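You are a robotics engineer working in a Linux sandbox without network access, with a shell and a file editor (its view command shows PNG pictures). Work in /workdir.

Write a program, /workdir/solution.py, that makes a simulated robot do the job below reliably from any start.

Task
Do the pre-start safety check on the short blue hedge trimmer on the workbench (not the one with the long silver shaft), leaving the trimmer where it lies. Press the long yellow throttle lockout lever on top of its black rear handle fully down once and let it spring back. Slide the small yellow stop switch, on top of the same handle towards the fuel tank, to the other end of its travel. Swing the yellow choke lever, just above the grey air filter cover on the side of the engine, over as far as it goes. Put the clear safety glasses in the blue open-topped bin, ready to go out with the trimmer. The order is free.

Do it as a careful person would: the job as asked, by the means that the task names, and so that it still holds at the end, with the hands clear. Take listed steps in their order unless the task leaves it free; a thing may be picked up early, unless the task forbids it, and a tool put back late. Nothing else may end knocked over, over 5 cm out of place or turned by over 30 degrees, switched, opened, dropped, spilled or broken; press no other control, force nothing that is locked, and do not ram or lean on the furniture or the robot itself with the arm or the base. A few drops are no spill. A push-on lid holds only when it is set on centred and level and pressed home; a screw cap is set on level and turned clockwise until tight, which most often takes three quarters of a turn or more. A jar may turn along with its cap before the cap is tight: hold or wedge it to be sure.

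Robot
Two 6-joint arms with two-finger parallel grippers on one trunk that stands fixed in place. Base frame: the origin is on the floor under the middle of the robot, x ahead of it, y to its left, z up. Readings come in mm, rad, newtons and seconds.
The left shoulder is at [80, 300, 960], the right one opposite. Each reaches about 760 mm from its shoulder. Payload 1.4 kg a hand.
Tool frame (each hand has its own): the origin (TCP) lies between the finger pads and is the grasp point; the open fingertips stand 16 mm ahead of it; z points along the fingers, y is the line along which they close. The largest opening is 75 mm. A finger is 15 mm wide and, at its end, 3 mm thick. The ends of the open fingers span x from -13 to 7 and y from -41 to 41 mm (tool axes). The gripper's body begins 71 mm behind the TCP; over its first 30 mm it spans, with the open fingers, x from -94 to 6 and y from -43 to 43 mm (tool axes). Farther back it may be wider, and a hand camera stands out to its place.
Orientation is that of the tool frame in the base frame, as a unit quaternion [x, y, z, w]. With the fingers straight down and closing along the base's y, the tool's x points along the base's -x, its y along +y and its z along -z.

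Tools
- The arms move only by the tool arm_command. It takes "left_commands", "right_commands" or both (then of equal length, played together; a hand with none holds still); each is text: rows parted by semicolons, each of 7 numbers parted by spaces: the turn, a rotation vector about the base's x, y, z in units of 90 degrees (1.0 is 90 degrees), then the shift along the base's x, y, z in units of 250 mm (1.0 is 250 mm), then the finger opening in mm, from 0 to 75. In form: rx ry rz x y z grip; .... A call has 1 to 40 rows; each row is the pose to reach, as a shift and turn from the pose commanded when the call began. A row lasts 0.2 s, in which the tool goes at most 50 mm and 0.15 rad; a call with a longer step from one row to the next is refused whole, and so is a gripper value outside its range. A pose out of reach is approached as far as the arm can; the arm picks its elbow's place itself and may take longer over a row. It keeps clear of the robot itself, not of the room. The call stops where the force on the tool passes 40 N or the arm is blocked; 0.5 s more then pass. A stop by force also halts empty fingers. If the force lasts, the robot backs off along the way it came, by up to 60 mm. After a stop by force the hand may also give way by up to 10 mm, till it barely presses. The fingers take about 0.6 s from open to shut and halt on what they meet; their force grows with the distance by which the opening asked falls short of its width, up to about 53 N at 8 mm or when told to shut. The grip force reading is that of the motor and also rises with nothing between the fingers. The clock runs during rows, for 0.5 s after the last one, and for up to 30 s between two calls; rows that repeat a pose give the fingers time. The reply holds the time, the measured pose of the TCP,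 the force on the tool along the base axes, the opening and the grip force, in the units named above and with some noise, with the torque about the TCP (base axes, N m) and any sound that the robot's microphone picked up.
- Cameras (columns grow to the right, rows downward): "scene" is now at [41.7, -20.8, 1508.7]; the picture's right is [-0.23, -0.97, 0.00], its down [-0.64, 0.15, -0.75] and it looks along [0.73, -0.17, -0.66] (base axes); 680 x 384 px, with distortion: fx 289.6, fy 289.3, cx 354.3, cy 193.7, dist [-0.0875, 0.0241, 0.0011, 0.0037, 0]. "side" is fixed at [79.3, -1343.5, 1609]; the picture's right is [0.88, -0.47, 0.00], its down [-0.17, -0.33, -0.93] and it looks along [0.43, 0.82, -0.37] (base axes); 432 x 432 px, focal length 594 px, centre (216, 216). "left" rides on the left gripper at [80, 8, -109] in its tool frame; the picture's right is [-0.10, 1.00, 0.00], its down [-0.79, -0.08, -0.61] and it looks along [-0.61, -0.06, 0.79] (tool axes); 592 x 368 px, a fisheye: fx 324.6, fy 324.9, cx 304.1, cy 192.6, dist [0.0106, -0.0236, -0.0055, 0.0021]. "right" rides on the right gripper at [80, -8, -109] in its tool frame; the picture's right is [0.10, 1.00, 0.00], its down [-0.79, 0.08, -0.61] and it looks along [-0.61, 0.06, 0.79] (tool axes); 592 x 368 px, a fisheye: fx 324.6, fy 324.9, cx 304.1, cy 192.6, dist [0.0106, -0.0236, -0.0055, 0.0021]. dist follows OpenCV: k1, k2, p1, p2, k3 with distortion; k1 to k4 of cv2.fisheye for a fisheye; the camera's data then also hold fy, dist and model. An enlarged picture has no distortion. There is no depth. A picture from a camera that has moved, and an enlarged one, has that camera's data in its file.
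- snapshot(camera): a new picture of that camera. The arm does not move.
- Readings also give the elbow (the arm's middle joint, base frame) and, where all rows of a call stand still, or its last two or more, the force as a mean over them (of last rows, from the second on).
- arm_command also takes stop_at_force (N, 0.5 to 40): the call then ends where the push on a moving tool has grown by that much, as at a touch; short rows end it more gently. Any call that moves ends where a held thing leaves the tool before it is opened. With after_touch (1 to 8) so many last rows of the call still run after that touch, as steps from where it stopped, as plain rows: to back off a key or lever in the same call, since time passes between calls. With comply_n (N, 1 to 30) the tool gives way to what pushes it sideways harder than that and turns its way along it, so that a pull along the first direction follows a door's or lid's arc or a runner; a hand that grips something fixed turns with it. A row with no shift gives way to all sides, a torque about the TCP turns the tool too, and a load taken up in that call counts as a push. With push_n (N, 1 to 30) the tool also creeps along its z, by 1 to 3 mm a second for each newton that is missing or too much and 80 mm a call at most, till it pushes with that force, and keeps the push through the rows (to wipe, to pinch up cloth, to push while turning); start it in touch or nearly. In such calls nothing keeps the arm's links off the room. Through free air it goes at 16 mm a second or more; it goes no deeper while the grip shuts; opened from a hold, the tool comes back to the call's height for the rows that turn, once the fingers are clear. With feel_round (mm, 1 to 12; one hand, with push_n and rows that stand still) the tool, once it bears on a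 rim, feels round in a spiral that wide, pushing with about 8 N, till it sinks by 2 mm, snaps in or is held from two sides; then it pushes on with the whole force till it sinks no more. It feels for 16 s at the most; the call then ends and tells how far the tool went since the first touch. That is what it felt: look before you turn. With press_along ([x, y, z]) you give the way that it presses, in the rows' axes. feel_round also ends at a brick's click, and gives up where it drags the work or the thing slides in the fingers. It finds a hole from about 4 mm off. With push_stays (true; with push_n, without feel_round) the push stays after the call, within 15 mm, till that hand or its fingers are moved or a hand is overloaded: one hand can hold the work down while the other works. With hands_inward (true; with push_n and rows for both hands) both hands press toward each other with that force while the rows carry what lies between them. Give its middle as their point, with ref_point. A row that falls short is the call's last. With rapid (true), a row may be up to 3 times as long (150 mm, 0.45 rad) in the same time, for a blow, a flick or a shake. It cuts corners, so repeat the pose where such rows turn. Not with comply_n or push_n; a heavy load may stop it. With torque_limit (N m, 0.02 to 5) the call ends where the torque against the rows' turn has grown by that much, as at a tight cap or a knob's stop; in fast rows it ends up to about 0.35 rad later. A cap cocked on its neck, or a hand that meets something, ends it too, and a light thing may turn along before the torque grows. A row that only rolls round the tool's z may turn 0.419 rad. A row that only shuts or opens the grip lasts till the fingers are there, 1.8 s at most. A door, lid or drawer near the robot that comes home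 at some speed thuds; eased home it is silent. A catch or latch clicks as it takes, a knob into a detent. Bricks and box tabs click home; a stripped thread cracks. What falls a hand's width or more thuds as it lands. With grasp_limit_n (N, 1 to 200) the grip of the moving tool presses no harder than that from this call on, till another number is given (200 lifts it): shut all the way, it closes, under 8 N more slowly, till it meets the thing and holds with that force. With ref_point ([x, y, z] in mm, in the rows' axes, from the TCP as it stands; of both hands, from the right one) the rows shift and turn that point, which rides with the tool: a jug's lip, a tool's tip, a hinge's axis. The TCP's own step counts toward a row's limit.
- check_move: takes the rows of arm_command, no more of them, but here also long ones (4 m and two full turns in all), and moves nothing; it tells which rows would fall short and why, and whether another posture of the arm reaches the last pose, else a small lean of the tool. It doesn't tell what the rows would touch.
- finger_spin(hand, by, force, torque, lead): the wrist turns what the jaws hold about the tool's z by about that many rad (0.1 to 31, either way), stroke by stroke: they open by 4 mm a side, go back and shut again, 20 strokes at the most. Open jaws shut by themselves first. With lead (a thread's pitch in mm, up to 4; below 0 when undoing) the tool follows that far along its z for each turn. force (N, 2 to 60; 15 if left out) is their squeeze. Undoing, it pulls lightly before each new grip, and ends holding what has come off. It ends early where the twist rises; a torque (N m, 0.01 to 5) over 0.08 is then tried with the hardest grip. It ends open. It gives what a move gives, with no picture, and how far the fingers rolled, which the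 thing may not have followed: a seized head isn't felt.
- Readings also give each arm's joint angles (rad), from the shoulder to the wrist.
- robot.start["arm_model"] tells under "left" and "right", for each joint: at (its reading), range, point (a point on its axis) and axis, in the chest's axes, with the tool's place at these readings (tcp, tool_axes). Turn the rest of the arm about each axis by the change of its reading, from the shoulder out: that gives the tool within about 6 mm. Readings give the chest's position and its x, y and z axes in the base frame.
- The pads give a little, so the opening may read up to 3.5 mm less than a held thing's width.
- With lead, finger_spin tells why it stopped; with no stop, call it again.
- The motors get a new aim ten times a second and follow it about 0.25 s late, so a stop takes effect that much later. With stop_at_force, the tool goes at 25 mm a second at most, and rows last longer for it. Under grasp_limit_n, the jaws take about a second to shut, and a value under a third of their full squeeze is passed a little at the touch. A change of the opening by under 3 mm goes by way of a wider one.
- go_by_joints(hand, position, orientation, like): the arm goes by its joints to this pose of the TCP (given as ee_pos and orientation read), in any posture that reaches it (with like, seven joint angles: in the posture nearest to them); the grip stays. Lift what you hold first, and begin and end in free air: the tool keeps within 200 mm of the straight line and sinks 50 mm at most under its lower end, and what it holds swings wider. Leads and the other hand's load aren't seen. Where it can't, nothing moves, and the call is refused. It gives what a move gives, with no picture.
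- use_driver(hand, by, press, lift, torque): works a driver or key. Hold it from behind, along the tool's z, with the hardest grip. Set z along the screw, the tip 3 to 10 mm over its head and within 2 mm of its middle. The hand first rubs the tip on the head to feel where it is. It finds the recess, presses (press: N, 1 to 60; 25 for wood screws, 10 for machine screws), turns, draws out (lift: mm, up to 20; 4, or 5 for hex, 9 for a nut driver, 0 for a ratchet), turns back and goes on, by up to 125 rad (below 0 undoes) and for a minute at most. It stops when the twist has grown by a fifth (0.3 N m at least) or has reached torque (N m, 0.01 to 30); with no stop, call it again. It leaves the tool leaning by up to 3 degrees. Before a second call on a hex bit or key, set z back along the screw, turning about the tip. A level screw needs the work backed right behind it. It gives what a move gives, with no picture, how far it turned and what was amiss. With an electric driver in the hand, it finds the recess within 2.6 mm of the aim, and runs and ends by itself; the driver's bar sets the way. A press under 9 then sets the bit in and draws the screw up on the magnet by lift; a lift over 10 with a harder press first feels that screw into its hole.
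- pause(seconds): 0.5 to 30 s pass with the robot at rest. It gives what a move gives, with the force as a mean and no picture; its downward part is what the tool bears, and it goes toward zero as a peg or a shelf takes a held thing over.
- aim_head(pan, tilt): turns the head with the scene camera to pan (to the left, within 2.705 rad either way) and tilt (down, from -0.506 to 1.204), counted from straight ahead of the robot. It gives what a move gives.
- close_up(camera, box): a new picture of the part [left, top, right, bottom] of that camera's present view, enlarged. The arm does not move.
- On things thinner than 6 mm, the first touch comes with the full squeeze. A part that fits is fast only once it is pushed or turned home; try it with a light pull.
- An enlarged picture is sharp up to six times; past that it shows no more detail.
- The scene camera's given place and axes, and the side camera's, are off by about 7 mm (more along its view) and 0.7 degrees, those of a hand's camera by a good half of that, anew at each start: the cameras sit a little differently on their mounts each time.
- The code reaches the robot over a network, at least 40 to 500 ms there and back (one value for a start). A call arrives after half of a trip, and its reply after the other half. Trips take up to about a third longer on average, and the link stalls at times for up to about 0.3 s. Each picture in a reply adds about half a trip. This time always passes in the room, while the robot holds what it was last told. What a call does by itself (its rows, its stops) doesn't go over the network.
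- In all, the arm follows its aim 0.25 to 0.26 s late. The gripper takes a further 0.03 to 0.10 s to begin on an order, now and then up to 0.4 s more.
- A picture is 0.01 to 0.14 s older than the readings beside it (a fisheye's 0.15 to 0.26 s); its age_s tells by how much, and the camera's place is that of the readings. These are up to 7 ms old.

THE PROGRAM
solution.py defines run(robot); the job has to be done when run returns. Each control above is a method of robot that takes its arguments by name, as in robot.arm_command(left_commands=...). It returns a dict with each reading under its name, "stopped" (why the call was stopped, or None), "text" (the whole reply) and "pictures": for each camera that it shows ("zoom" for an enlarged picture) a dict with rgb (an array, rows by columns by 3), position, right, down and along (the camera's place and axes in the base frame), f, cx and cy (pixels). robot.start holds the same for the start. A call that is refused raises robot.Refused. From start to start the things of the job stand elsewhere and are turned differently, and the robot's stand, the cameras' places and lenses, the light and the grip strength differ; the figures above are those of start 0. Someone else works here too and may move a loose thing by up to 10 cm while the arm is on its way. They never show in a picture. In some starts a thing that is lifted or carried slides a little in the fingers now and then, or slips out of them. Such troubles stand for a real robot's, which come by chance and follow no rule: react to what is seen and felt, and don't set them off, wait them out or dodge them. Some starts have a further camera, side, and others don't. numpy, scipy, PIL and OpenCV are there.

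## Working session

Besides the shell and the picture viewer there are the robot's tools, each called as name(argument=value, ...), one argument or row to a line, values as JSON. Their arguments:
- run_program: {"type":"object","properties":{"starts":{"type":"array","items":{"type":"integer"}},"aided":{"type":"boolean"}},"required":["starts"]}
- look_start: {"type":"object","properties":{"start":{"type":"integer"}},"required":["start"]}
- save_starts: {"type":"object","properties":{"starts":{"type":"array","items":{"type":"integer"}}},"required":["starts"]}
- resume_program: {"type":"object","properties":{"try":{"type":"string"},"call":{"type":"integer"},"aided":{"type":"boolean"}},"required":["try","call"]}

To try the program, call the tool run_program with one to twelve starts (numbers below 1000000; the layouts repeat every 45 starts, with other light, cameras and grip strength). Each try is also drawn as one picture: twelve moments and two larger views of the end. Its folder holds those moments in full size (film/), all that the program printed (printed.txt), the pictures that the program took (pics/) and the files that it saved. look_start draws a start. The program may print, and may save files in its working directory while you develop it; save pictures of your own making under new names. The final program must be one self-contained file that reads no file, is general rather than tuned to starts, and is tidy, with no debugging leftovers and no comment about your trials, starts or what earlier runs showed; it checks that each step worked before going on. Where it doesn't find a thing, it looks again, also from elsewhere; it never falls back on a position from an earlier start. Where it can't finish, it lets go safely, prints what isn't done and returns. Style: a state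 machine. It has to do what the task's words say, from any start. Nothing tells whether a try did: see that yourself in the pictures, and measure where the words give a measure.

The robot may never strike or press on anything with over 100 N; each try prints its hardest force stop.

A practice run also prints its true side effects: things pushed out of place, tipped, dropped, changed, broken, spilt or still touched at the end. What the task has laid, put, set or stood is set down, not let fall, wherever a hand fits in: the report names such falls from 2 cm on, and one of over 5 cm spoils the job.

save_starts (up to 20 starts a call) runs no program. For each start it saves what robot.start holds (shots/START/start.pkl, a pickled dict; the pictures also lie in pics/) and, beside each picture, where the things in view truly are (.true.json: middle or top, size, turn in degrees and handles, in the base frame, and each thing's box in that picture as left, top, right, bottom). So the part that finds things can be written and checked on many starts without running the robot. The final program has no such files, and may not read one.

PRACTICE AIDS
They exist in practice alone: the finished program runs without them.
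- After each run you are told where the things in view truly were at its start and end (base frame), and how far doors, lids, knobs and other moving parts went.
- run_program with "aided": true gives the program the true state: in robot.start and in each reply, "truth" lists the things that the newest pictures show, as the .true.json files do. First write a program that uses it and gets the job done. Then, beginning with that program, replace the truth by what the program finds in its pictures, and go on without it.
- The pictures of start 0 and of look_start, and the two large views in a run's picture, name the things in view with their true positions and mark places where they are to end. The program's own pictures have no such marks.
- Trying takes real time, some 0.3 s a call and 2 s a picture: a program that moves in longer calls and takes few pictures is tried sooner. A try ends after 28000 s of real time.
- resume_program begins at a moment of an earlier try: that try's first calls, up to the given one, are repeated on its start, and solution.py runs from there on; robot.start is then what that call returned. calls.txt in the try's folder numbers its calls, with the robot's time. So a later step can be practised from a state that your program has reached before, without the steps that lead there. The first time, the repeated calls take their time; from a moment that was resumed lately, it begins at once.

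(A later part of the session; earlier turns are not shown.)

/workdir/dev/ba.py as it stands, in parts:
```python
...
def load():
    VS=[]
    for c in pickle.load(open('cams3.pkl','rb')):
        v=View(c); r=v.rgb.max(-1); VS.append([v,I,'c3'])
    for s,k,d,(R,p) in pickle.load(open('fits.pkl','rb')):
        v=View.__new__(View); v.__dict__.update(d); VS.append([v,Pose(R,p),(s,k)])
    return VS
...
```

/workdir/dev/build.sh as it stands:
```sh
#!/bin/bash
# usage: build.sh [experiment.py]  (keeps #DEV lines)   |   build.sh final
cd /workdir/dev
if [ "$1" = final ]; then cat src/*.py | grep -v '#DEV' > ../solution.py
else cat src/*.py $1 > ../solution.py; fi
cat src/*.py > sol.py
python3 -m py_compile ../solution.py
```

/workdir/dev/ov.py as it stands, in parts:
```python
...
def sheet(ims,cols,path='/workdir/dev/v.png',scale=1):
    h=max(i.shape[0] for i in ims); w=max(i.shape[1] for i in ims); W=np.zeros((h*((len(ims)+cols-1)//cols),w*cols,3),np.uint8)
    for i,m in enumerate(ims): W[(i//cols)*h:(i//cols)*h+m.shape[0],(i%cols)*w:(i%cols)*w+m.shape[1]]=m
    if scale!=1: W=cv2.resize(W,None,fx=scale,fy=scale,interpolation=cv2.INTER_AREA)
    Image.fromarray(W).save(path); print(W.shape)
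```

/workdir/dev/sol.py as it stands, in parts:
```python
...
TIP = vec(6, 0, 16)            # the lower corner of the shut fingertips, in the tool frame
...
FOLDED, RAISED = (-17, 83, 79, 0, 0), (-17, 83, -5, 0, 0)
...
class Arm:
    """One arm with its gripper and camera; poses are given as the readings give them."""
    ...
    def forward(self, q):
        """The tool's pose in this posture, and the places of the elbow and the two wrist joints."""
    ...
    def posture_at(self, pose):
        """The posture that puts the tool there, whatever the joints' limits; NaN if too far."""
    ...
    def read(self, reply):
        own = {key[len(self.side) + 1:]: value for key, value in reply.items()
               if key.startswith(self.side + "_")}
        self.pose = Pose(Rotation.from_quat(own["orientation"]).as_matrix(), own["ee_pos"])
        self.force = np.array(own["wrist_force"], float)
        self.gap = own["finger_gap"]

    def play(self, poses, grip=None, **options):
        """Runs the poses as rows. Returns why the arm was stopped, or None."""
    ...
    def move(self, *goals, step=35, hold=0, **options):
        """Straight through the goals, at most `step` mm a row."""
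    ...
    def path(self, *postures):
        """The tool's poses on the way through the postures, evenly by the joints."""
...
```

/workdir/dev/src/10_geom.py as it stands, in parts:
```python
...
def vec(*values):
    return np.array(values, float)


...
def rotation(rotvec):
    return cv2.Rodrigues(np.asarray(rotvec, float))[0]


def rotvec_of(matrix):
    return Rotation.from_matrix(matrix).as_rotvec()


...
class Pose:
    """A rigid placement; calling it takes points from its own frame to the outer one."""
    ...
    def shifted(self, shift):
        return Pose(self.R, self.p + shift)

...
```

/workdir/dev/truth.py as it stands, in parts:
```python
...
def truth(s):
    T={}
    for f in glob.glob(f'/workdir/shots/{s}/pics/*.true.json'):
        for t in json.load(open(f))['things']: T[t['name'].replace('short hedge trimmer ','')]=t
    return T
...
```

```bash
cd /workdir/dev && cat full.py lg.py ov.py; python3 full.py 017_start2 13 14 16 18 2>&1 | tail -3
```

```text
from lg import *
L=load(sys.argv[1]); ims=[]
for i in map(int,sys.argv[2:]):
    d=L[i]; v=d['v']; im=draw(v,d['P'],trimmer_cues(d['states'])(v,d['P'],3),None,k=2,rot=True); b=cv2.resize(v.blind,None,fx=2,fy=2)[::-1,::-1]
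    im=im.copy(); im[cv2.morphologyEx(b,cv2.MORPH_GRADIENT,np.ones((2,2)))>0]=(0,255,255); ims.append(im)
sheet(ims,2,scale=.7)
from ov import *
import pickle,sys
def load(run):
    L=pickle.load(open(f'/workdir/runs/{run}/log.pkl','rb'))
    for d in L:
        v=View.__new__(View); v.__dict__.update(d['view']); v.rgb=v.rgb.astype(np.float32); d['v']=v; d['P']=Pose(*d['pose']); d['T']=Pose(*d['tool'])
    return L
if __name__=='__main__':
    L=load(sys.argv[1]); ims=[]; k=3
    for i in map(int,sys.argv[2:]):
        d=L[i]; v=d['v']; im=draw(v,d['P'],None,d['states'],k=k,rot=True,extra=[(d['T']((TIP+[0,d['gap']/2,0])*[[1,1,1],[1,-1,1]]),(0,255,255))])
        ims.append(im[420:900,450:1250])
    sheet(ims,2)
from sol import *
from PIL import Image
def draw(view,pose,cues=None,states=None,k=2,rot=False,extra=()):
    im=cv2.resize(view.rgb.astype(np.uint8),None,fx=k,fy=k,interpolation=cv2.INTER_CUBIC)
    def dot(p,c,r=1):
        if np.abs(p).max()<1e4: cv2.circle(im,tuple(((p+.5)*k-.5).round().astype(int).tolist()),r,c,-1)
    if states is not None:
        for n,(c,r) in PARTS.items():
            P,N=outline(view,pose,part_pose(n,states.get(n,0))(c))
            for p in view.project(pose(P))+N*(r*view.pixels_per_mm(pose(P)))[:,None]: dot(p,(255,0,255))
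        for p in view.project(pose(SCREWS[:,:3])): dot(p,(255,0,0),2)
    if cues is not None and len(cues):
        for c in cues:
            p=view.project(pose(c[:3])); q=p+c[3:5]*(c[5]-p@c[3:5]); cv2.line(im,tuple(((p+.5)*k-.5).round().astype(int).tolist()),tuple(((q+.5)*k-.5).round().astype(int).tolist()),(0,255,0),1); dot(p,(0,255,0))
    for P,c in extra:
        for p in view.project(P): dot(p,c)
    return im[::-1,::-1] if rot else im
def sheet(ims,cols,path='/workdir/dev/v.png',scale=1):
    h=max(i.shape[0] for i in ims); w=max(i.shape[1] for i in ims); W=np.zeros((h*((len(ims)+cols-1)//cols),w*cols,3),np.uint8)
    for i,m in enumerate(ims): W[(i//cols)*h:(i//cols)*h+m.shape[0],(i%cols)*w:(i%cols)*w+m.shape[1]]=m
    if scale!=1: W=cv2.resize(W,None,fx=scale,fy=scale,interpolation=cv2.INTER_AREA)
    Image.fromarray(W).save(path); print(W.shape)
(1030, 1658, 3)
```

View /workdir/dev/v.png

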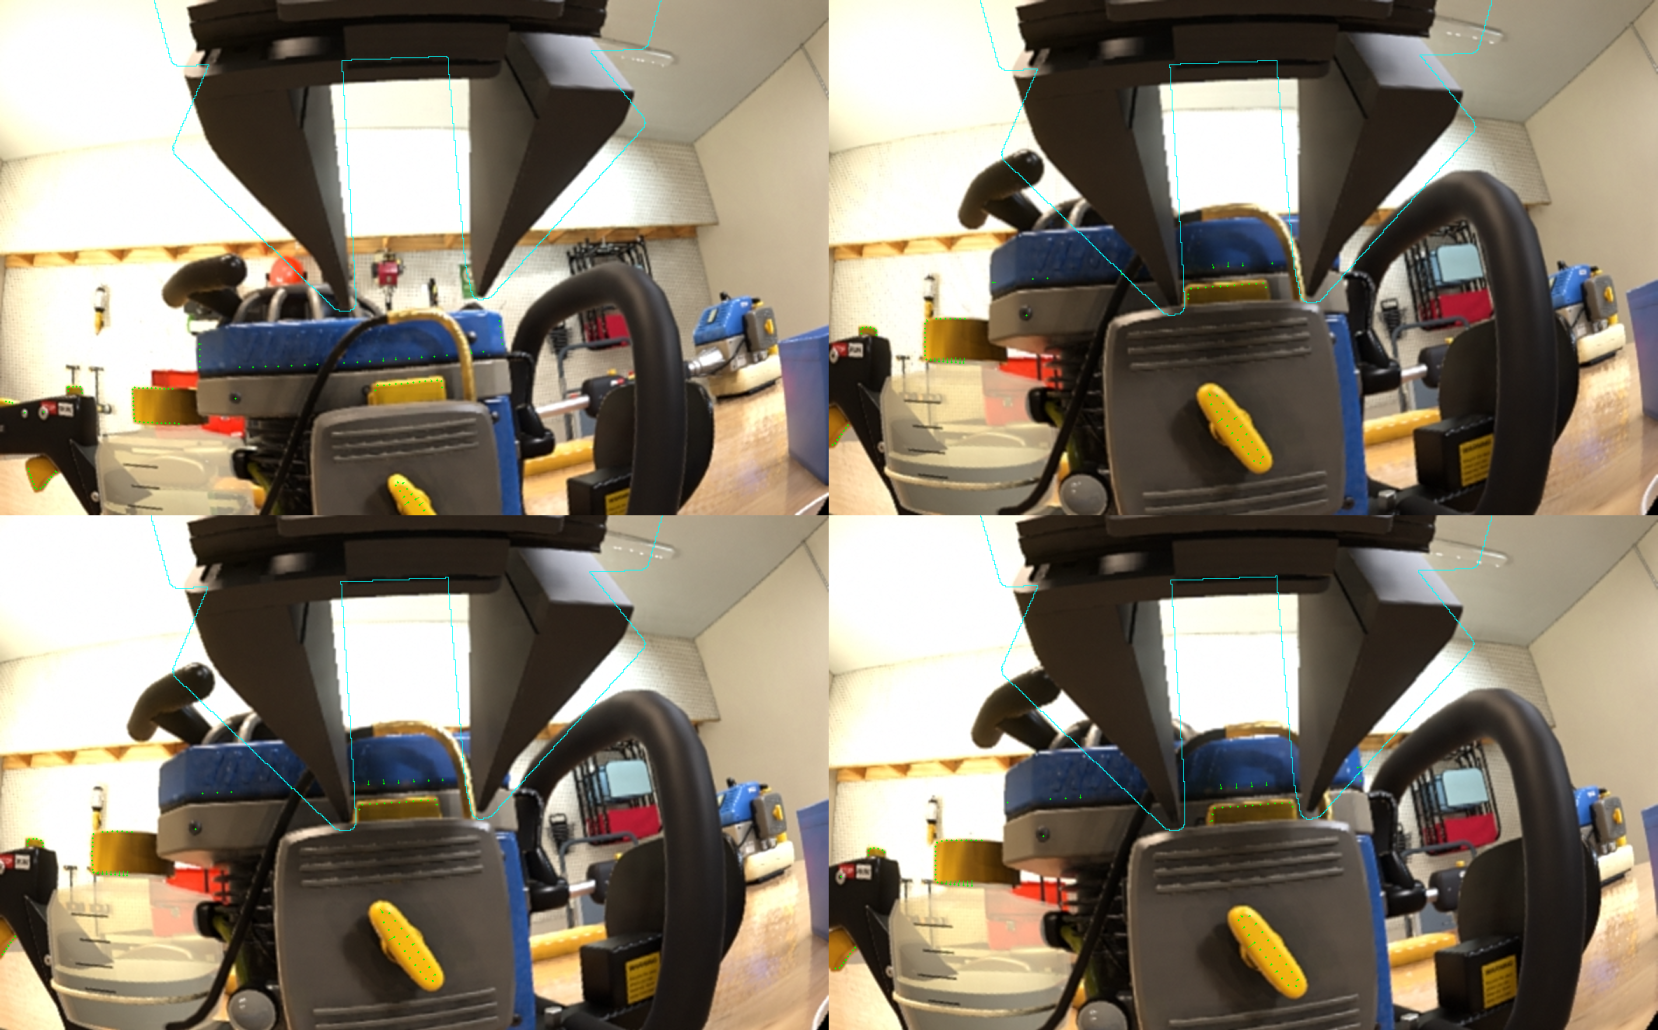

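```bash
cd /workdir/dev && cat truth.py; python3 -c "
from truth import *
T=truth(2)
for t in (T.values() if isinstance(T,dict) else T):
    print(t)
"; cat ../runs/017_start2/calls.txt | tail -25
```

```text
import pickle,json,numpy as np,glob
def truth(s):
    T={}
    for f in glob.glob(f'/workdir/shots/{s}/pics/*.true.json'):
        for t in json.load(open(f))['things']: T[t['name'].replace('short hedge trimmer ','')]=t
    return T
def frame(T):
    c=T['choke lever']; l=T['throttle lockout lever']
    ax=-np.array(l['axis']); yaw=np.arctan2(ax[1],ax[0])
    R=np.array([[np.cos(yaw),-np.sin(yaw),0],[np.sin(yaw),np.cos(yaw),0],[0,0,1]])
    o=np.array(l['pivot'])-R@np.array([0,105,126])
    return o,R,np.degrees(yaw)
def start(s): return pickle.load(open(f'/workdir/shots/{s}/start.pkl','rb'))
{'name': 'short hedge trimmer throttle lockout lever', 'centre': [690.0, 310.0, 1046.0], 'handles': [[690.0, 322.0, 1054.0]], 'moves': 'turns', 'axis': [-1.0, 0.0, 0.0], 'pivot': [690.0, 275.0, 1046.0], 'now': -0.0, 'shut_open': [0.0, 9.0]}
{'name': 'short hedge trimmer stop switch', 'centre': [690.0, 251.0, 1065.0], 'handles': [[690.0, 246.0, 1064.0]], 'moves': 'slides', 'axis': [0.0, -0.99, 0.15], 'now': -0.0, 'shut_open': [0.0, 11.0]}
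{'name': 'short hedge trimmer choke lever', 'centre': [628.0, 39.0, 1065.0], 'handles': [[622.0, 28.0, 1068.0]], 'moves': 'turns', 'axis': [0.0, 0.0, -1.0], 'pivot': [632.0, 53.0, 1059.0], 'now': 0.0, 'shut_open': [0.0, 45.0]}
{'name': 'safety glasses', 'centre': [541.0, -123.0, 941.0], 'size': [144.0, 41.0, 43.0], 'yaw': 93.0, 'tilt': 0, 'foot_top_z': [920.0, 963.0], 'box': [-36, 318, 1, 377]}
{'name': 'parts bin', 'centre': [599.0, -405.0, 982.0], 'size': [150.0, 235.0, 125.0], 'yaw': -40.0, 'tilt': 0, 'foot_top_z': [920.0, 1045.0], 'handles': [[526.0, -493.0, 985.0]], 'box': [-31, 337, -10, 375]}
{'name': 'safety glasses left temple', 'centre': [510.0, -130.0, 947.0], 'handles': [[509.0, -125.0, 952.0]], 'moves': 'turns', 'axis': [0.0, 0.0, 1.0], 'pivot': [516.0, -193.0, 954.0], 'now': -0.0, 'shut_open': [0.0, 88.0], 'box': [-39, 307, -31, 321]}
{'name': 'safety glasses right temple', 'centre': [517.0, -120.0, 947.0], 'handles': [[516.0, -125.0, 952.0]], 'moves': 'turns', 'axis': [0.0, 0.0, -1.0], 'pivot': [515.0, -57.0, 954.0], 'now': -0.0, 'shut_open': [0.0, 88.0]}
{'name': 'short hedge trimmer throttle trigger', 'centre': [690.0, 272.0, 1012.0], 'handles': [[690.0, 277.0, 1003.0]], 'moves': 'turns', 'axis': [1.0, 0.0, 0.0], 'pivot': [690.0, 252.0, 1024.0], 'now': -0.0, 'shut_open': [0.0, 22.0]}
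{'name': 'short hedge trimmer primer bulb', 'centre': [632.0, 98.0, 995.0], 'handles': [[623.0, 98.0, 995.0]], 'moves': 'slides', 'axis': [1.0, 0.0, 0.0], 'now': -0.0, 'shut_open': [0.0, 6.0], 'box': [101, 445, 129, 470]}
{'name': 'short hedge trimmer filter cover knob', 'centre': [586.0, 45.0, 1023.0], 'handles': [[582.0, 45.0, 1023.0]], 'moves': 'turns', 'axis': [-1.0, 0.0, 0.0], 'pivot': [592.0, 45.0, 1023.0], 'now': 0.0, 'shut_open': [0.0, 90.0], 'box': [27, 430, 71, 476]}
{'name': 'short hedge trimmer air filter cover', 'centre': [601.0, 45.0, 1024.0], 'handles': [[605.0, 11.0, 1023.0]], 'moves': 'turns', 'axis': [0.0, 0.0, -1.0], 'pivot': [620.0, 81.0, 920.0], 'now': 0.0, 'shut_open': [0.0, 100.0], 'box': [-12, 384, 140, 522]}
{'name': 'short hedge trimmer fuel cap', 'centre': [690.0, 170.0, 1062.0], 'size': [48.0, 47.0, 21.0], 'yaw': -90.0, 'tilt': 0, 'foot_top_z': [1051.0, 1072.0], 'box': [162, 507, 226, 541]}
{'name': 'short hedge trimmer starter handle', 'centre': [645.0, 135.0, 1123.0], 'handles': [[644.0, 137.0, 1125.0]], 'moves': 'slides', 'axis': [-0.64, 0.64, 0.43], 'now': -0.0, 'shut_open': [0.0, 450.0]}
{'name': 'short hedge trimmer spark plug boot', 'centre': [655.0, -30.0, 1036.0], 'handles': [[655.0, -33.0, 1033.0]], 'moves': 'turns', 'axis': [-1.0, 0.0, 0.0], 'pivot': [660.0, -19.0, 1078.0], 'now': -0.0, 'shut_open': [0.0, 38.0]}
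{'name': 'short hedge trimmer', 'centre': [692.0, 126.0, 1024.0], 'size': [536.0, 222.0, 208.0], 'yaw': -90.0, 'tilt': 0, 'foot_top_z': [920.0, 1128.0], 'handles': [[690.0, -88.0, 1117.0], [690.0, 320.0, 1029.0]], 'box': [-34, 328, 434, 543]}
36 46.4 s snapshot
37 51.3 s arm_command
38 51.7 s snapshot
39 54.2 s arm_command
40 54.6 s snapshot
41 56.6 s arm_command
42 57.7 s arm_command
43 58.7 s arm_command
44 59.1 s snapshot
45 60.4 s arm_command
46 61.5 s arm_command
47 62.5 s arm_command
48 62.9 s snapshot
49 64.2 s arm_command
50 65.2 s arm_command
51 66.3 s arm_command
52 66.7 s snapshot
53 68.0 s arm_command
54 69.0 s arm_command
55 70.1 s arm_command
56 70.5 s snapshot
57 71.8 s arm_command
58 72.9 s arm_command
59 74.0 s arm_command
60 74.4 s snapshot
```

View /workdir/runs/017_start2/film.png

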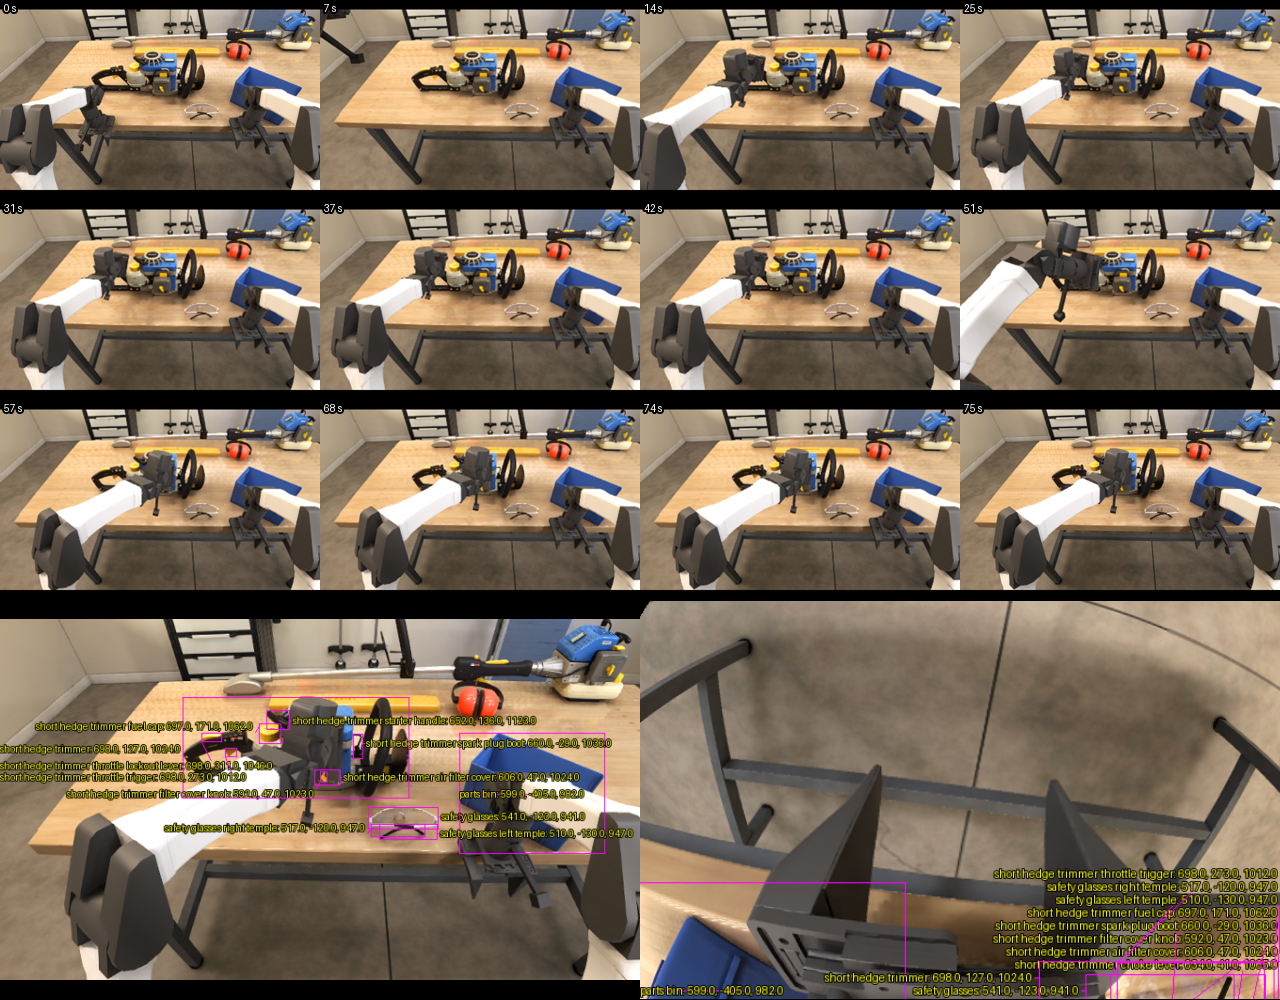

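```bash
cd /workdir/dev && cat e6.py | head -60; ls ../runs/01*/*.pkl; python3 -c "
import pickle
for r in ['011_start2','012_start12','010_start2']:
    try:
        S=pickle.load(open(f'../runs/{r}/S.pkl','rb'))
        print(r,[(s.get('kind'),) for s in S] if isinstance(S,list) else S.keys())
    except Exception as e: print(r,e)
"; sed -n 1,30p ba.py
```

```text
import pickle
def run(robot):
    v=View(robot.start['pictures']['scene']); S=[]
    P,sc=search_bench(v,trimmer_marks(v,2),Pose(np.eye(3),[0,0,BENCH_Z]),grid_of(np.arange(350,950,12),np.arange(-750,750,12),[0]),span(60,10),12)
    for s in('left','right'):
        a=Arm(robot,s)
        a.move(Pose(a.pose.R,np.r_[a.pose.p[:2]-[15,0],1010])); az=a.posture_at(a.pose)[0]
        a.play(a.path((az,*FOLDED),(P.yaw,*RAISED)),grip=75)
        S.append(dict(kind='cal',pic=robot.snapshot(camera=s)['pictures'][s],tool=(a.pose.R,a.pose.p),gap=a.gap,side=s))
        S.append(dict(kind='calz',pic=robot.close_up(camera=s,box=[184,30,424,270])['pictures']['zoom'],tool=(a.pose.R,a.pose.p),gap=a.gap,side=s))
        a.play(a.path((P.yaw+(80 if s=='left' else -85),*FOLDED)))
    pic=robot.snapshot(camera='scene')['pictures']['scene']; v=View(pic)
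    tr=robot.start['truth']; T={t['name'].replace('short hedge trimmer ',''):t for t in (tr if isinstance(tr,list) else tr['things'])}
    S.append(dict(kind='scene',pic=pic,T=T))
    def zoom(P,half):
        half=half*v.pixels_per_mm(P); u,w_=v.project(P); w,h=v.size; hv=half*h/w
        u=np.clip(u,half,w-half); w_=np.clip(w_,hv,h-hv)
        return robot.close_up(camera='scene',box=[int(u-half),int(w_-hv),int(u+half),int(w_+hv)])['pictures']['zoom']
    S.append(dict(kind='all',pic=zoom(P([0,-20,100]),300)))
    S.append(dict(kind='area',pic=zoom(P([-100,-330,20]),400)))
    if 'safety glasses' in T: S.append(dict(kind='glasses',pic=zoom(T['safety glasses']['centre'],140)))
    pickle.dump(S,open('S.pkl','wb'))
../runs/011_start18/S.pkl
../runs/011_start2/S.pkl
../runs/011_start40/S.pkl
../runs/011_start5/S.pkl
../runs/012_start12/S.pkl
../runs/012_start15/S.pkl
../runs/012_start31/S.pkl
../runs/012_start36/S.pkl
../runs/013_start2/log.pkl
../runs/014_start2/log.pkl
../runs/015_start2/log.pkl
../runs/017_start2/log.pkl
011_start2 [('scene',), ('all',), ('handle',), ('engine',), ('glasses',), ('bin',), ('cal',), ('calz',), ('h_far',), ('h_near',), ('h_near',), ('c_far',), ('c_near',), ('c_turn',)]
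012_start12 [('cal',), ('calz',), ('cal',), ('calz',), ('scene',), ('all',), ('area',), ('glasses',)]
010_start2 [Errno 2] No such file or directory: '../runs/010_start2/S.pkl'
from ov import *
import pickle,sys,time
import sol
from scipy.sparse import lil_matrix
I=Pose(np.eye(3),np.zeros(3))
def cover(p):
    w,y0,y1,a0,b0,a1,b1,z0,z1,ins,xc=p; o=[]
    for z,i in ((z0,0),(z1,ins)):
        for sx in (-1,1): o+=[[xc+sx*(w-i),y0-b0,z],[xc+sx*(w-a0-i),y0-i,z],[xc+sx*(w-i),y1+b1,z],[xc+sx*(w-a1-i),y1+i,z]]
    return np.array(o)
SH={'cap':(lambda p:cylinder(p[:3],p[3],p[4]),[0,0,141,22.6,9.4],.8),
 'knob':(lambda p:box_corners(p[:3],p[3:6],p[6]),[-105,-124.4,103.9,3.5,1.1,11,-30],2.5),
 'trigger':(lambda p:prism(p[2:].reshape(-1,2),p[1])+[p[0],0,0],[0,2.8,114.3,93.4,112.3,84.1,109,76,87.2,96.6],1.5),
 'lever':(lambda p:prism(p[2:].reshape(-1,2),p[1])+[p[0],0,0],[0,3.5,117.3,132.7,141,132.8,151.4,130.9,160.5,127.9,163.8,124.4,165.4,116.3],2.),
 'switch':(lambda p:box_corners(p[:3],p[3:6],-8.6),[0,80.5,144.8,4.4,2.9,2.1],1.3),
 'choke':(lambda p:box_corners(p[:3],p[3:6]),[-64.6,-130.8,145.8,8.1,13.5,3.5],1.3),
 'cover':(cover,[53.9,-30.9,-184.7,18.8,19.2,11.8,11.2,160.8,179.3,0,0],1.5)}
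def outline2(view,pose,corners,spacing):
    pixels=view.project(pose(corners)); hull=cv2.convexHull(pixels.astype(np.float32),returnPoints=False).ravel(); nx=np.roll(hull,-1)
    lengths=norm(pixels[nx]-pixels[hull])/view.pixels_per_mm(pose(corners[hull])); along=np.arange(spacing/2,lengths.sum(),spacing)
    side=np.searchsorted(np.cumsum(lengths),along); share=1-(np.cumsum(lengths)[side]-along)/lengths[side]
    W=np.zeros((len(side),len(corners))); W[np.arange(len(side)),hull[side]]=1-share; W[np.arange(len(side)),nx[side]]+=share
    P=W@corners; return P,across(view,pose,P,unit(corners[nx]-corners[hull])[side]),W
def measure(v,pose,M,reach):
    out={}
    for n,(f,_,r) in SH.items():
        P,N,W=outline2(v,pose,f(M[n]),6 if n=='cover' else 2.5)
        ok=P[:,2]+r>handle_top(P[:,1])+2 if n in('lever','switch') else P[:,2]<92 if n=='trigger' else np.ones(len(P),bool)
        P,N,W=P[ok],N[ok],W[ok]
        c=line_cues(v,pose,P,N,v.blue_edges if n=='cover' else v.yellow_edges,reach,r)
```

```bash
cd /workdir/dev && sed -n 30,60p ba.py; python3 - <<'E'
from ov import *
import pickle
ims=[]
for r in ['011_start2','011_start18']:
    S=pickle.load(open(f'../runs/{r}/S.pkl','rb'))
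    for s in S:
        if s['kind'] in('engine','c_near','c_turn'):
            im=s['pic']['rgb']
            if s['kind']!='engine': im=im[::-1,::-1][130:368,150:450]; im=cv2.resize(im,None,fx=2,fy=2,interpolation=cv2.INTER_CUBIC)
            ims.append(np.asarray(im,np.uint8))
sheet(ims,3)
E
```

```text
        c=line_cues(v,pose,P,N,v.blue_edges if n=='cover' else v.yellow_edges,reach,r)
        idx=[np.argmin(norm(P-x[:3])) for x in c]; out[n]=(W[idx],c)
    D=np.c_[M['screws'].reshape(-1,3),SCREWS[:,3:]]; c=disc_cues(v,pose,D,reach)
    out['screws']=(np.eye(len(D))[[np.argmin(norm(D[:,:3]-x[:3])) for x in c]],c)
    return out
def verts(M): return {**{n:f(M[n]) for n,(f,_,_) in SH.items()},'screws':M['screws'].reshape(-1,3)}
def load():
    VS=[]
    for c in pickle.load(open('cams3.pkl','rb')):
        v=View(c); r=v.rgb.max(-1); VS.append([v,I,'c3'])
    for s,k,d,(R,p) in pickle.load(open('fits.pkl','rb')):
        v=View.__new__(View); v.__dict__.update(d); VS.append([v,Pose(R,p),(s,k)])
    return VS
if __name__=='__main__':
  VS=load()
  for e,(R,p) in zip(VS,pickle.load(open('ba0.pkl','rb'))[1]): e[1]=Pose(R,p)
  M={n:np.array(p,float) for n,(_,p,_) in SH.items()}; M['screws']=SCREWS[:,:3].ravel().copy(); M0={k:v.copy() for k,v in M.items()}
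  names=list(M); cut=np.cumsum([len(M[n]) for n in names])[:-1]; x0=np.concatenate([M0[n] for n in names])
  for it,reach in enumerate((4,4,3,3,2,2,1.5,1.5)):
    if it in(0,2,4):
      for e in VS:
        if e[2]!='c3' or it: e[1],c=refine(e[0],e[1],lambda v,p,r:np.vstack([c for _,c in measure(v,p,M,r).values()]),(7,4,3) if e[2]!='c3' else (3,),e[1]([0,0,120]),(10,3))
    ME=[measure(v,P,M,reach) for v,P,_ in VS]
    for _ in range(4):
        x=np.concatenate([M[n] for n in names]); V0=verts(M); nV=np.vstack(list(V0.values())); 
        dV=np.stack([np.vstack(list(verts(dict(zip(names,np.split(x+.01*e,cut)))).values()))-nV for e in np.eye(len(x))],-1)*100
        off=dict(zip(V0,np.r_[0,np.cumsum([len(a) for a in V0.values()])]))
        A=np.eye(len(x))/2**2; b=-(x-x0)/2**2; keep=[]; alle=[]
        for (v,P,tag),me in zip(VS,ME):
            c=np.vstack([np.c_[W@V0[n],cc[:,3:]] for n,(W,cc) in me.items()]); 
            if len(c)<15: keep.append(None); continue
(952, 2040, 3)
```

View /workdir/dev/v.png

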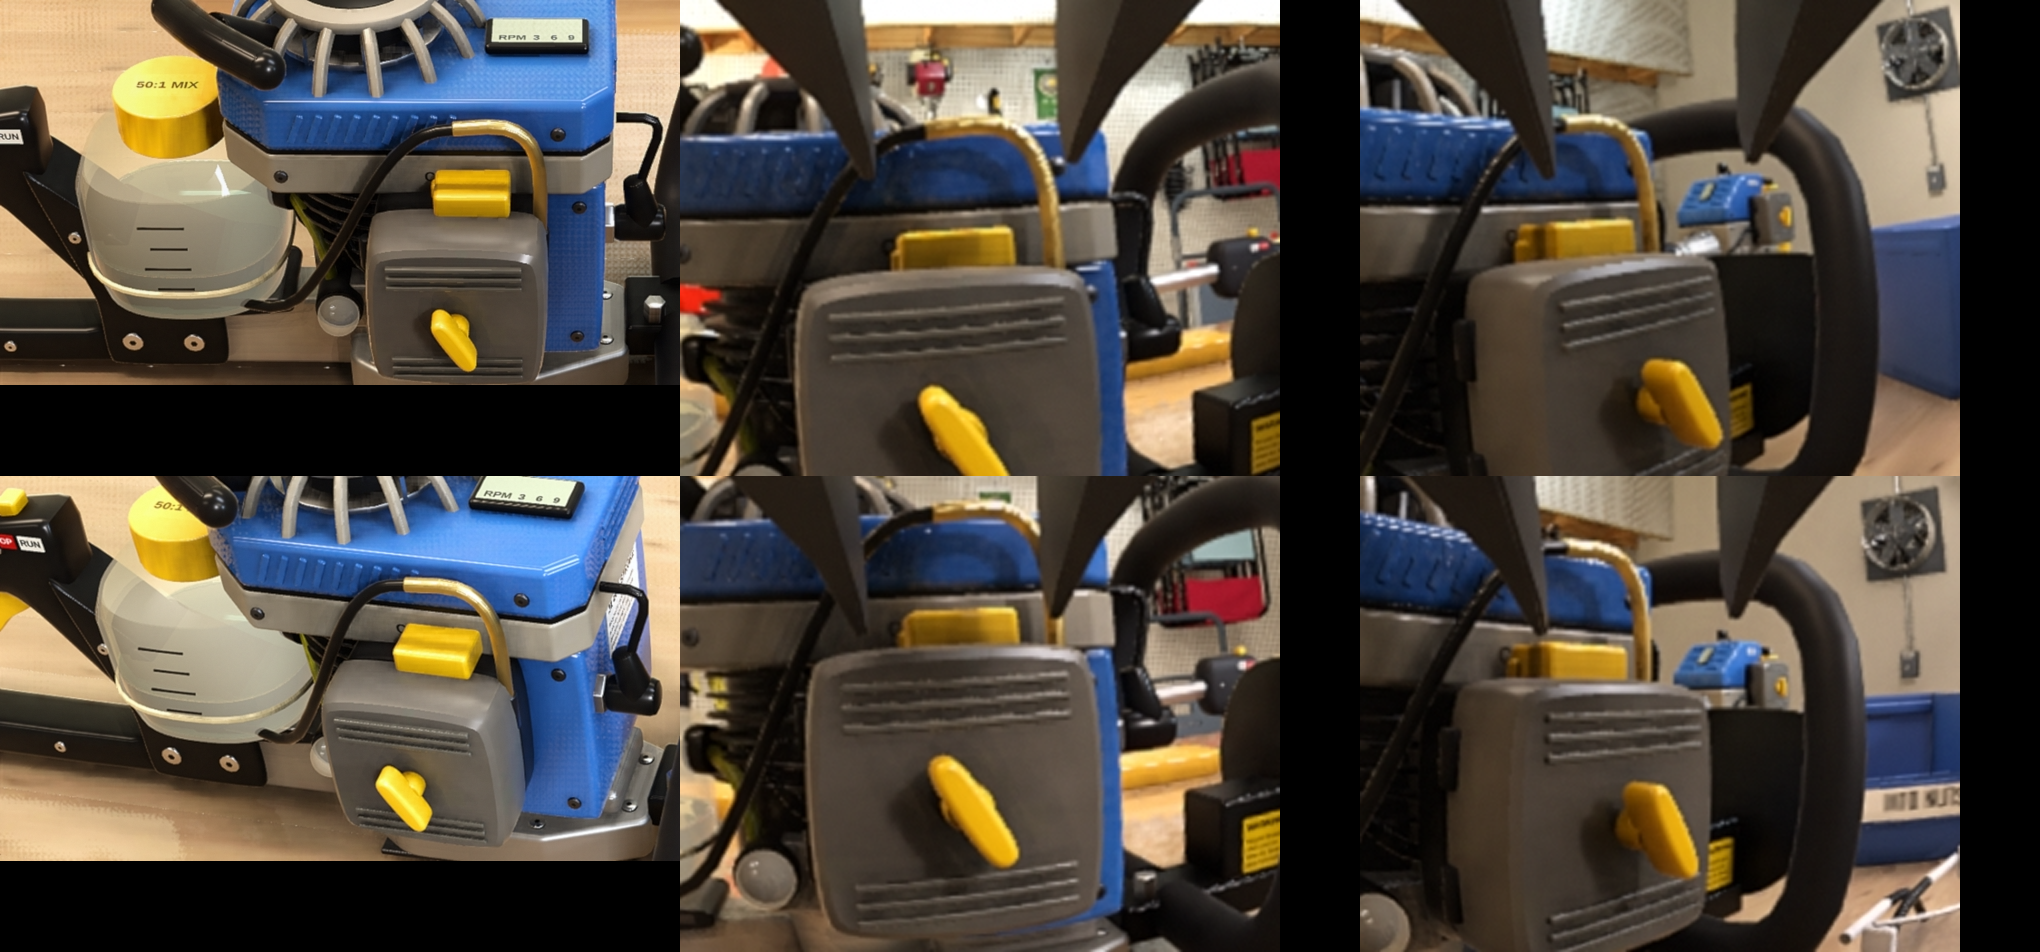

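```bash
cd /workdir/dev && cat > e8.py <<'E'

def run(robot):
    a=Arm(robot,'left')
    a.move(a.pose.shifted([-40,0,25]))
    def step(d,rows=1,hold=0):
        p0=a.pose; d=vec(*d)
        a.play([p0.shifted(d*(i+1)/rows) for i in range(rows)]+[p0.shifted(d)]*hold)
        p1=a.pose; a.read(robot.pause(seconds=1.0)); p2=a.pose
        print(d,hold,(p1(TIP)-p0(TIP)).round(1),(p2(TIP)-p1(TIP)).round(1),np.degrees(rotvec_of(p2.R@p0.R.T)).round(1))
    for d in (-10,-3,-3,-1.5,-1.5,3,3,3,3,1.5,-3,-3,-3,-3): step((0,0,d))
    for d in (10,3,1.5,1.5,-3,-3,-3,-3,-3,3,3,3): step((0,d,0))
    for d in (10,3,1.5,-3,-3,-3,-3): step((d,0,0))
E
./build.sh e8.py
```

```text
(no output)
```

resume_program(
  try="017_start2",
  call=39,
)

```text
start 2: the program ran to its end; ended at 153 s after 67 calls; force stops 0; side effects: trimmer lockout was not taken as far as it goes; trimmer choke was not taken as far as it goes; picture: runs/018_start2/film.png
truly, at the start (base frame, mm): short hedge trimmer throttle lockout lever middle [690.0, 310.0, 1046.0], turned to -0.0 degrees (shut 0.0, open 9.0); short hedge trimmer stop switch middle [690.0, 251.0, 1065.0], slid to -0.0 (shut 0.0, open 11.0); short hedge trimmer choke lever middle [628.0, 39.0, 1065.0], turned to 0.0 degrees (shut 0.0, open 45.0); safety glasses middle [541.0, -123.0, 941.0], turned 93.0 degrees; parts bin middle [599.0, -405.0, 982.0], turned -40.0 degrees; safety glasses left temple middle [510.0, -130.0, 947.0], turned to -0.0 degrees (shut 0.0, open 88.0); safety glasses right temple middle [517.0, -120.0, 947.0], turned to -0.0 degrees (shut 0.0, open 88.0); short hedge trimmer throttle trigger middle [690.0, 272.0, 1012.0], turned to -0.0 degrees (shut 0.0, open 22.0); short hedge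 trimmer primer bulb middle [632.0, 98.0, 995.0], slid to -0.0 (shut 0.0, open 6.0); short hedge trimmer filter cover knob middle [586.0, 45.0, 1023.0], turned to 0.0 degrees (shut 0.0, open 90.0); short hedge trimmer air filter cover middle [601.0, 45.0, 1024.0], turned to 0.0 degrees (shut 0.0, open 100.0); short hedge trimmer fuel cap middle [690.0, 170.0, 1062.0], turned -90.0 degrees; short hedge trimmer starter handle middle [645.0, 135.0, 1123.0], slid to -0.0 (shut 0.0, open 450.0); short hedge trimmer spark plug boot middle [655.0, -30.0, 1036.0], turned to -0.0 degrees (shut 0.0, open 38.0); short hedge trimmer middle [692.0, 126.0, 1024.0], turned -90.0 degrees
truly, at the end (base frame, mm): short hedge trimmer throttle lockout lever middle [690.0, 310.0, 1046.0], turned to -0.0 degrees (shut 0.0, open 9.0); short hedge trimmer stop switch middle [690.0, 240.0, 1067.0], slid to 11.0 (shut 0.0, open 11.0); short hedge trimmer choke lever middle [628.0, 39.0, 1065.0], turned to 0.0 degrees (shut 0.0, open 45.0); safety glasses middle [541.0, -123.0, 941.0], turned 93.0 degrees; parts bin middle [599.0, -405.0, 982.0], turned -40.0 degrees; short hedge trimmer filter cover knob middle [586.0, 45.0, 1023.0], turned to 0.0 degrees (shut 0.0, open 90.0); short hedge trimmer air filter cover middle [601.0, 45.0, 1024.0], turned to 0.0 degrees (shut 0.0, open 100.0); short hedge trimmer starter handle middle [645.0, 135.0, 1123.0], slid to -0.0 (shut 0.0, open 450.0); short hedge trimmer primer bulb middle [632.0, 98.0, 995.0], slid to -0.0 (shut 0.0, open 6.0); short hedge trimmer spark plug boot middle [655.0, -30.0, 1036.0], turned to -0.0 degrees (shut 0.0, open 38.0); short hedge trimmer middle [692.0, 126.0, 1024.0], turned -90.0 degrees; short hedge trimmer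 fuel cap middle [690.0, 170.0, 1062.0], turned -90.0 degrees; safety glasses left temple middle [510.0, -130.0, 947.0], turned to -0.0 degrees (shut 0.0, open 88.0); safety glasses right temple middle [517.0, -120.0, 947.0], turned to -0.0 degrees (shut 0.0, open 88.0); short hedge trimmer throttle trigger middle [690.0, 272.0, 1012.0], turned to -0.0 degrees (shut 0.0, open 22.0)
truly, parts that move: short hedge trimmer throttle lockout lever turns from 0 (shut) to 9 (open) degrees: -0 at the start, -0 to -0 on the way, -0 at the end; short hedge trimmer stop switch slides from 0 (shut) to 11 (open) mm: -0 at the start, -0 to 11 on the way, 11 at the end; short hedge trimmer choke lever turns from 0 (shut) to 45 (open) degrees: 0 at the start, 0 to 0 on the way, 0 at the end; safety glasses left temple turns from 0 (shut) to 88 (open) degrees: -0 at the start, -0 to -0 on the way, -0 at the end; safety glasses right temple turns from 0 (shut) to 88 (open) degrees: -0 at the start, -0 to -0 on the way, -0 at the end; short hedge trimmer throttle trigger turns from 0 (shut) to 22 (open) degrees: -0 at the start, -0 to -0 on the way, -0 at the end; short hedge trimmer primer bulb slides from 0 (shut) to 6 (open) mm: -0 at the start, -0 to -0 on the way, -0 at the end; short hedge trimmer filter cover knob turns from 0 (shut) to 90 (open) degrees: 0 at the start, 0 to 0 on the way, 0 at the end
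[  0.   0. -10.] 0 [ -1.5   0.8 -14.4] [-0.1 -0.  -0.1] [ 0.7  0.8 -0.1]
[ 0.  0. -3.] 0 [-0.5  0.2 -2.3] [-0.1  0.  -0.1] [-0.1  0.2  0.1]
[ 0.  0. -3.] 0 [ 0.3  0.3 -2.5] [0.  0.1 0. ] [0. 0. 0.]
[ 0.   0.  -1.5] 0 [ 0.  -0.6 -1.3] [ 0.   0.2 -0.1] [-0.  -0.2 -0. ]
[ 0.   0.  -1.5] 0 [-0.3 -0.1 -1.1] [ 0.   0.1 -0.1] [0. 0. 0.]
[0. 0. 3.] 0 [-0.2 -0.1  0.5] [0.  0.  0.1] [-0.   0.  -0.2]
[0. 0. 3.] 0 [-0.5  0.3 -0.5] [0.1 0.2 0.3] [0.1 0.2 0.1]
[0. 0. 3.] 0 [ 0.3 -0.1  3.9] [0.  0.  0.3] [-0.1 -0.3  0.1]
[0. 0. 3.] 0 [0.2 0.1 3.4] [ 0.  -0.   0.3] [-0.1 -0.2 -0.1]
[0.  0.  1.5] 0 [-0.1  0.2  2.5] [0.1 0.1 0.2] [-0.1  0.  -0.1]
[ 0.  0. -3.] 0 [ 0.  -0.1  0.1] [0.  0.1 0. ] [ 0.  -0.   0.2]
[ 0.  0. -3.] 0 [-0.1 -0.3 -2.2] [-0.  0. -0.] [0.  0.1 0. ]
[ 0.  0. -3.] 0 [-0.1  0.1 -3. ] [-0.1  0.1 -0.1] [ 0.1  0.1 -0.1]
[ 0.  0. -3.] 0 [-0.1 -0.  -3.4] [-0.1  0.  -0.1] [ 0.1 -0.  -0.1]
[ 0. 10.  0.] 0 [-0.1  8.7 -1. ] [ 0.   0.1 -0.2] [-0.1  0.1  0.5]
[0. 3. 0.] 0 [0.7 2.1 0.8] [-0.1  0.1  0.1] [-0.1 -0.1  0.1]
[0.  1.5 0. ] 0 [-0.8  1.1 -0.1] [0.  0.1 0. ] [0.  0.1 0. ]
[0.  1.5 0. ] 0 [-0.2  1.8  0. ] [ 0.   0.1 -0.1] [-0.   0.  -0.2]
[ 0. -3.  0.] 0 [-0.7 -2.  -0. ] [0.3 0.8 0.1] [ 0.   0.1 -0. ]
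[ 0. -3.  0.] 0 [-0.7 -1.3 -0.2] [ 0.  -0.1  0.1] [-0.   0.  -0.2]
[ 0. -3.  0.] 0 [-1.  -1.9  0. ] [-0.  -0.2  0.2] [ 0.1 -0.2 -0.1]
[ 0. -3.  0.] 0 [-0.5 -2.6  2.9] [ 0.1 -0.1  0.1] [-0.2 -0.4 -0.1]
[ 0. -3.  0.] 0 [ 0.8 -2.6  1. ] [-0.2 -0.3  0.2] [ 0.  -0.1  0.2]
[0. 3. 0.] 0 [0.6 1.2 0. ] [ 0.  -0.1  0. ] [-0.1 -0.1  0.1]
[0. 3. 0.] 0 [ 1.   1.7 -0.2] [-0.1 -0.1 -0. ] [-0.1  0.1  0.1]
[0. 3. 0.] 0 [ 0.4  2.9 -3.2] [ 0.1  0.1 -0.1] [0.2 0.2 0.1]
[10.  0.  0.] 0 [5.6 2.6 2.9] [ 0.9 -0.7  0.1] [-0.3 -0.2 -0. ]
[3. 0. 0.] 0 [ 2.7 -0.7 -0.2] [0.1 0.1 0.1] [-0.1  0.  -0.1]
[1.5 0.  0. ] 0 [ 1.5  0.2 -0.1] [0.1 0.1 0.2] [ 0.  -0.   0.2]
[-3.  0.  0.] 0 [-0.3 -0.3  0.3] [ 0.  -0.1 -0.1] [-0.  -0.1 -0.2]
[-3.  0.  0.] 0 [-1.1 -0.9 -1. ] [-0.   0.  -0.1] [ 0.1  0.2 -0.1]
[-3.  0.  0.] 0 [-1.9  0.5 -3.9] [ 0.  -0.1  0. ] [ 0.3  0.4 -0.1]
[-3.  0.  0.] 0 [-3.6 -0.6  0.3] [ 0.1 -0.1 -0.2] [ 0.1 -0.  -0.1]
```

```bash
cd /workdir/dev && cat > e9.py <<'E'

def run(robot):
    rng=np.random.default_rng(0)
    for side in ('left','right'):
        a=Arm(robot,side); a.move(Pose(a.pose.R,np.r_[a.pose.p[:2]-[15,0],1010])); az=a.posture_at(a.pose)[0]
        s=1 if side=='left' else -1
        a.play(a.path((az,*FOLDED),(s*70,*FOLDED)))
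        for post in ((s*80,30,100,-20,20,0),(s*80,0,125,20,-10,60)):
            a.play(a.path(post)); qc=np.array(post,float); cmd=a.forward(qc)[0]; lag=[]; sg=[]
            for i in range(10):
                sign=rng.permutation([1,1,1,-1,-1,-1]) if i%2==0 else -sg[-1]
                d=sign*vec(2,2,2.5,4,4,4); qc=qc+d; new=a.forward(qc)[0]
                rv=rotvec_of(new.R@cmd.R.T); sh=new.p-cmd.p
                a.play([Pose(rotation(rv*k)@a.pose.R,a.pose.p+sh*k) for k in (1/3,2/3,1)]); cmd=new
                lag.append(qc-a.posture_at(a.pose)); sg.append(sign)
            lag=np.array(lag); sg=np.array(sg)
            b=[np.polyfit(sg[:,j],lag[:,j],1) for j in range(6)]
            print(side,post,'half band',np.round([x[0] for x in b],2),'sd',np.round([np.std(lag[:,j]-np.polyval(b[j],sg[:,j])) for j in range(6)],2))
        a.play(a.path((s*70,*FOLDED)))
E
./build.sh e9.py
```

```text
(no output)
```

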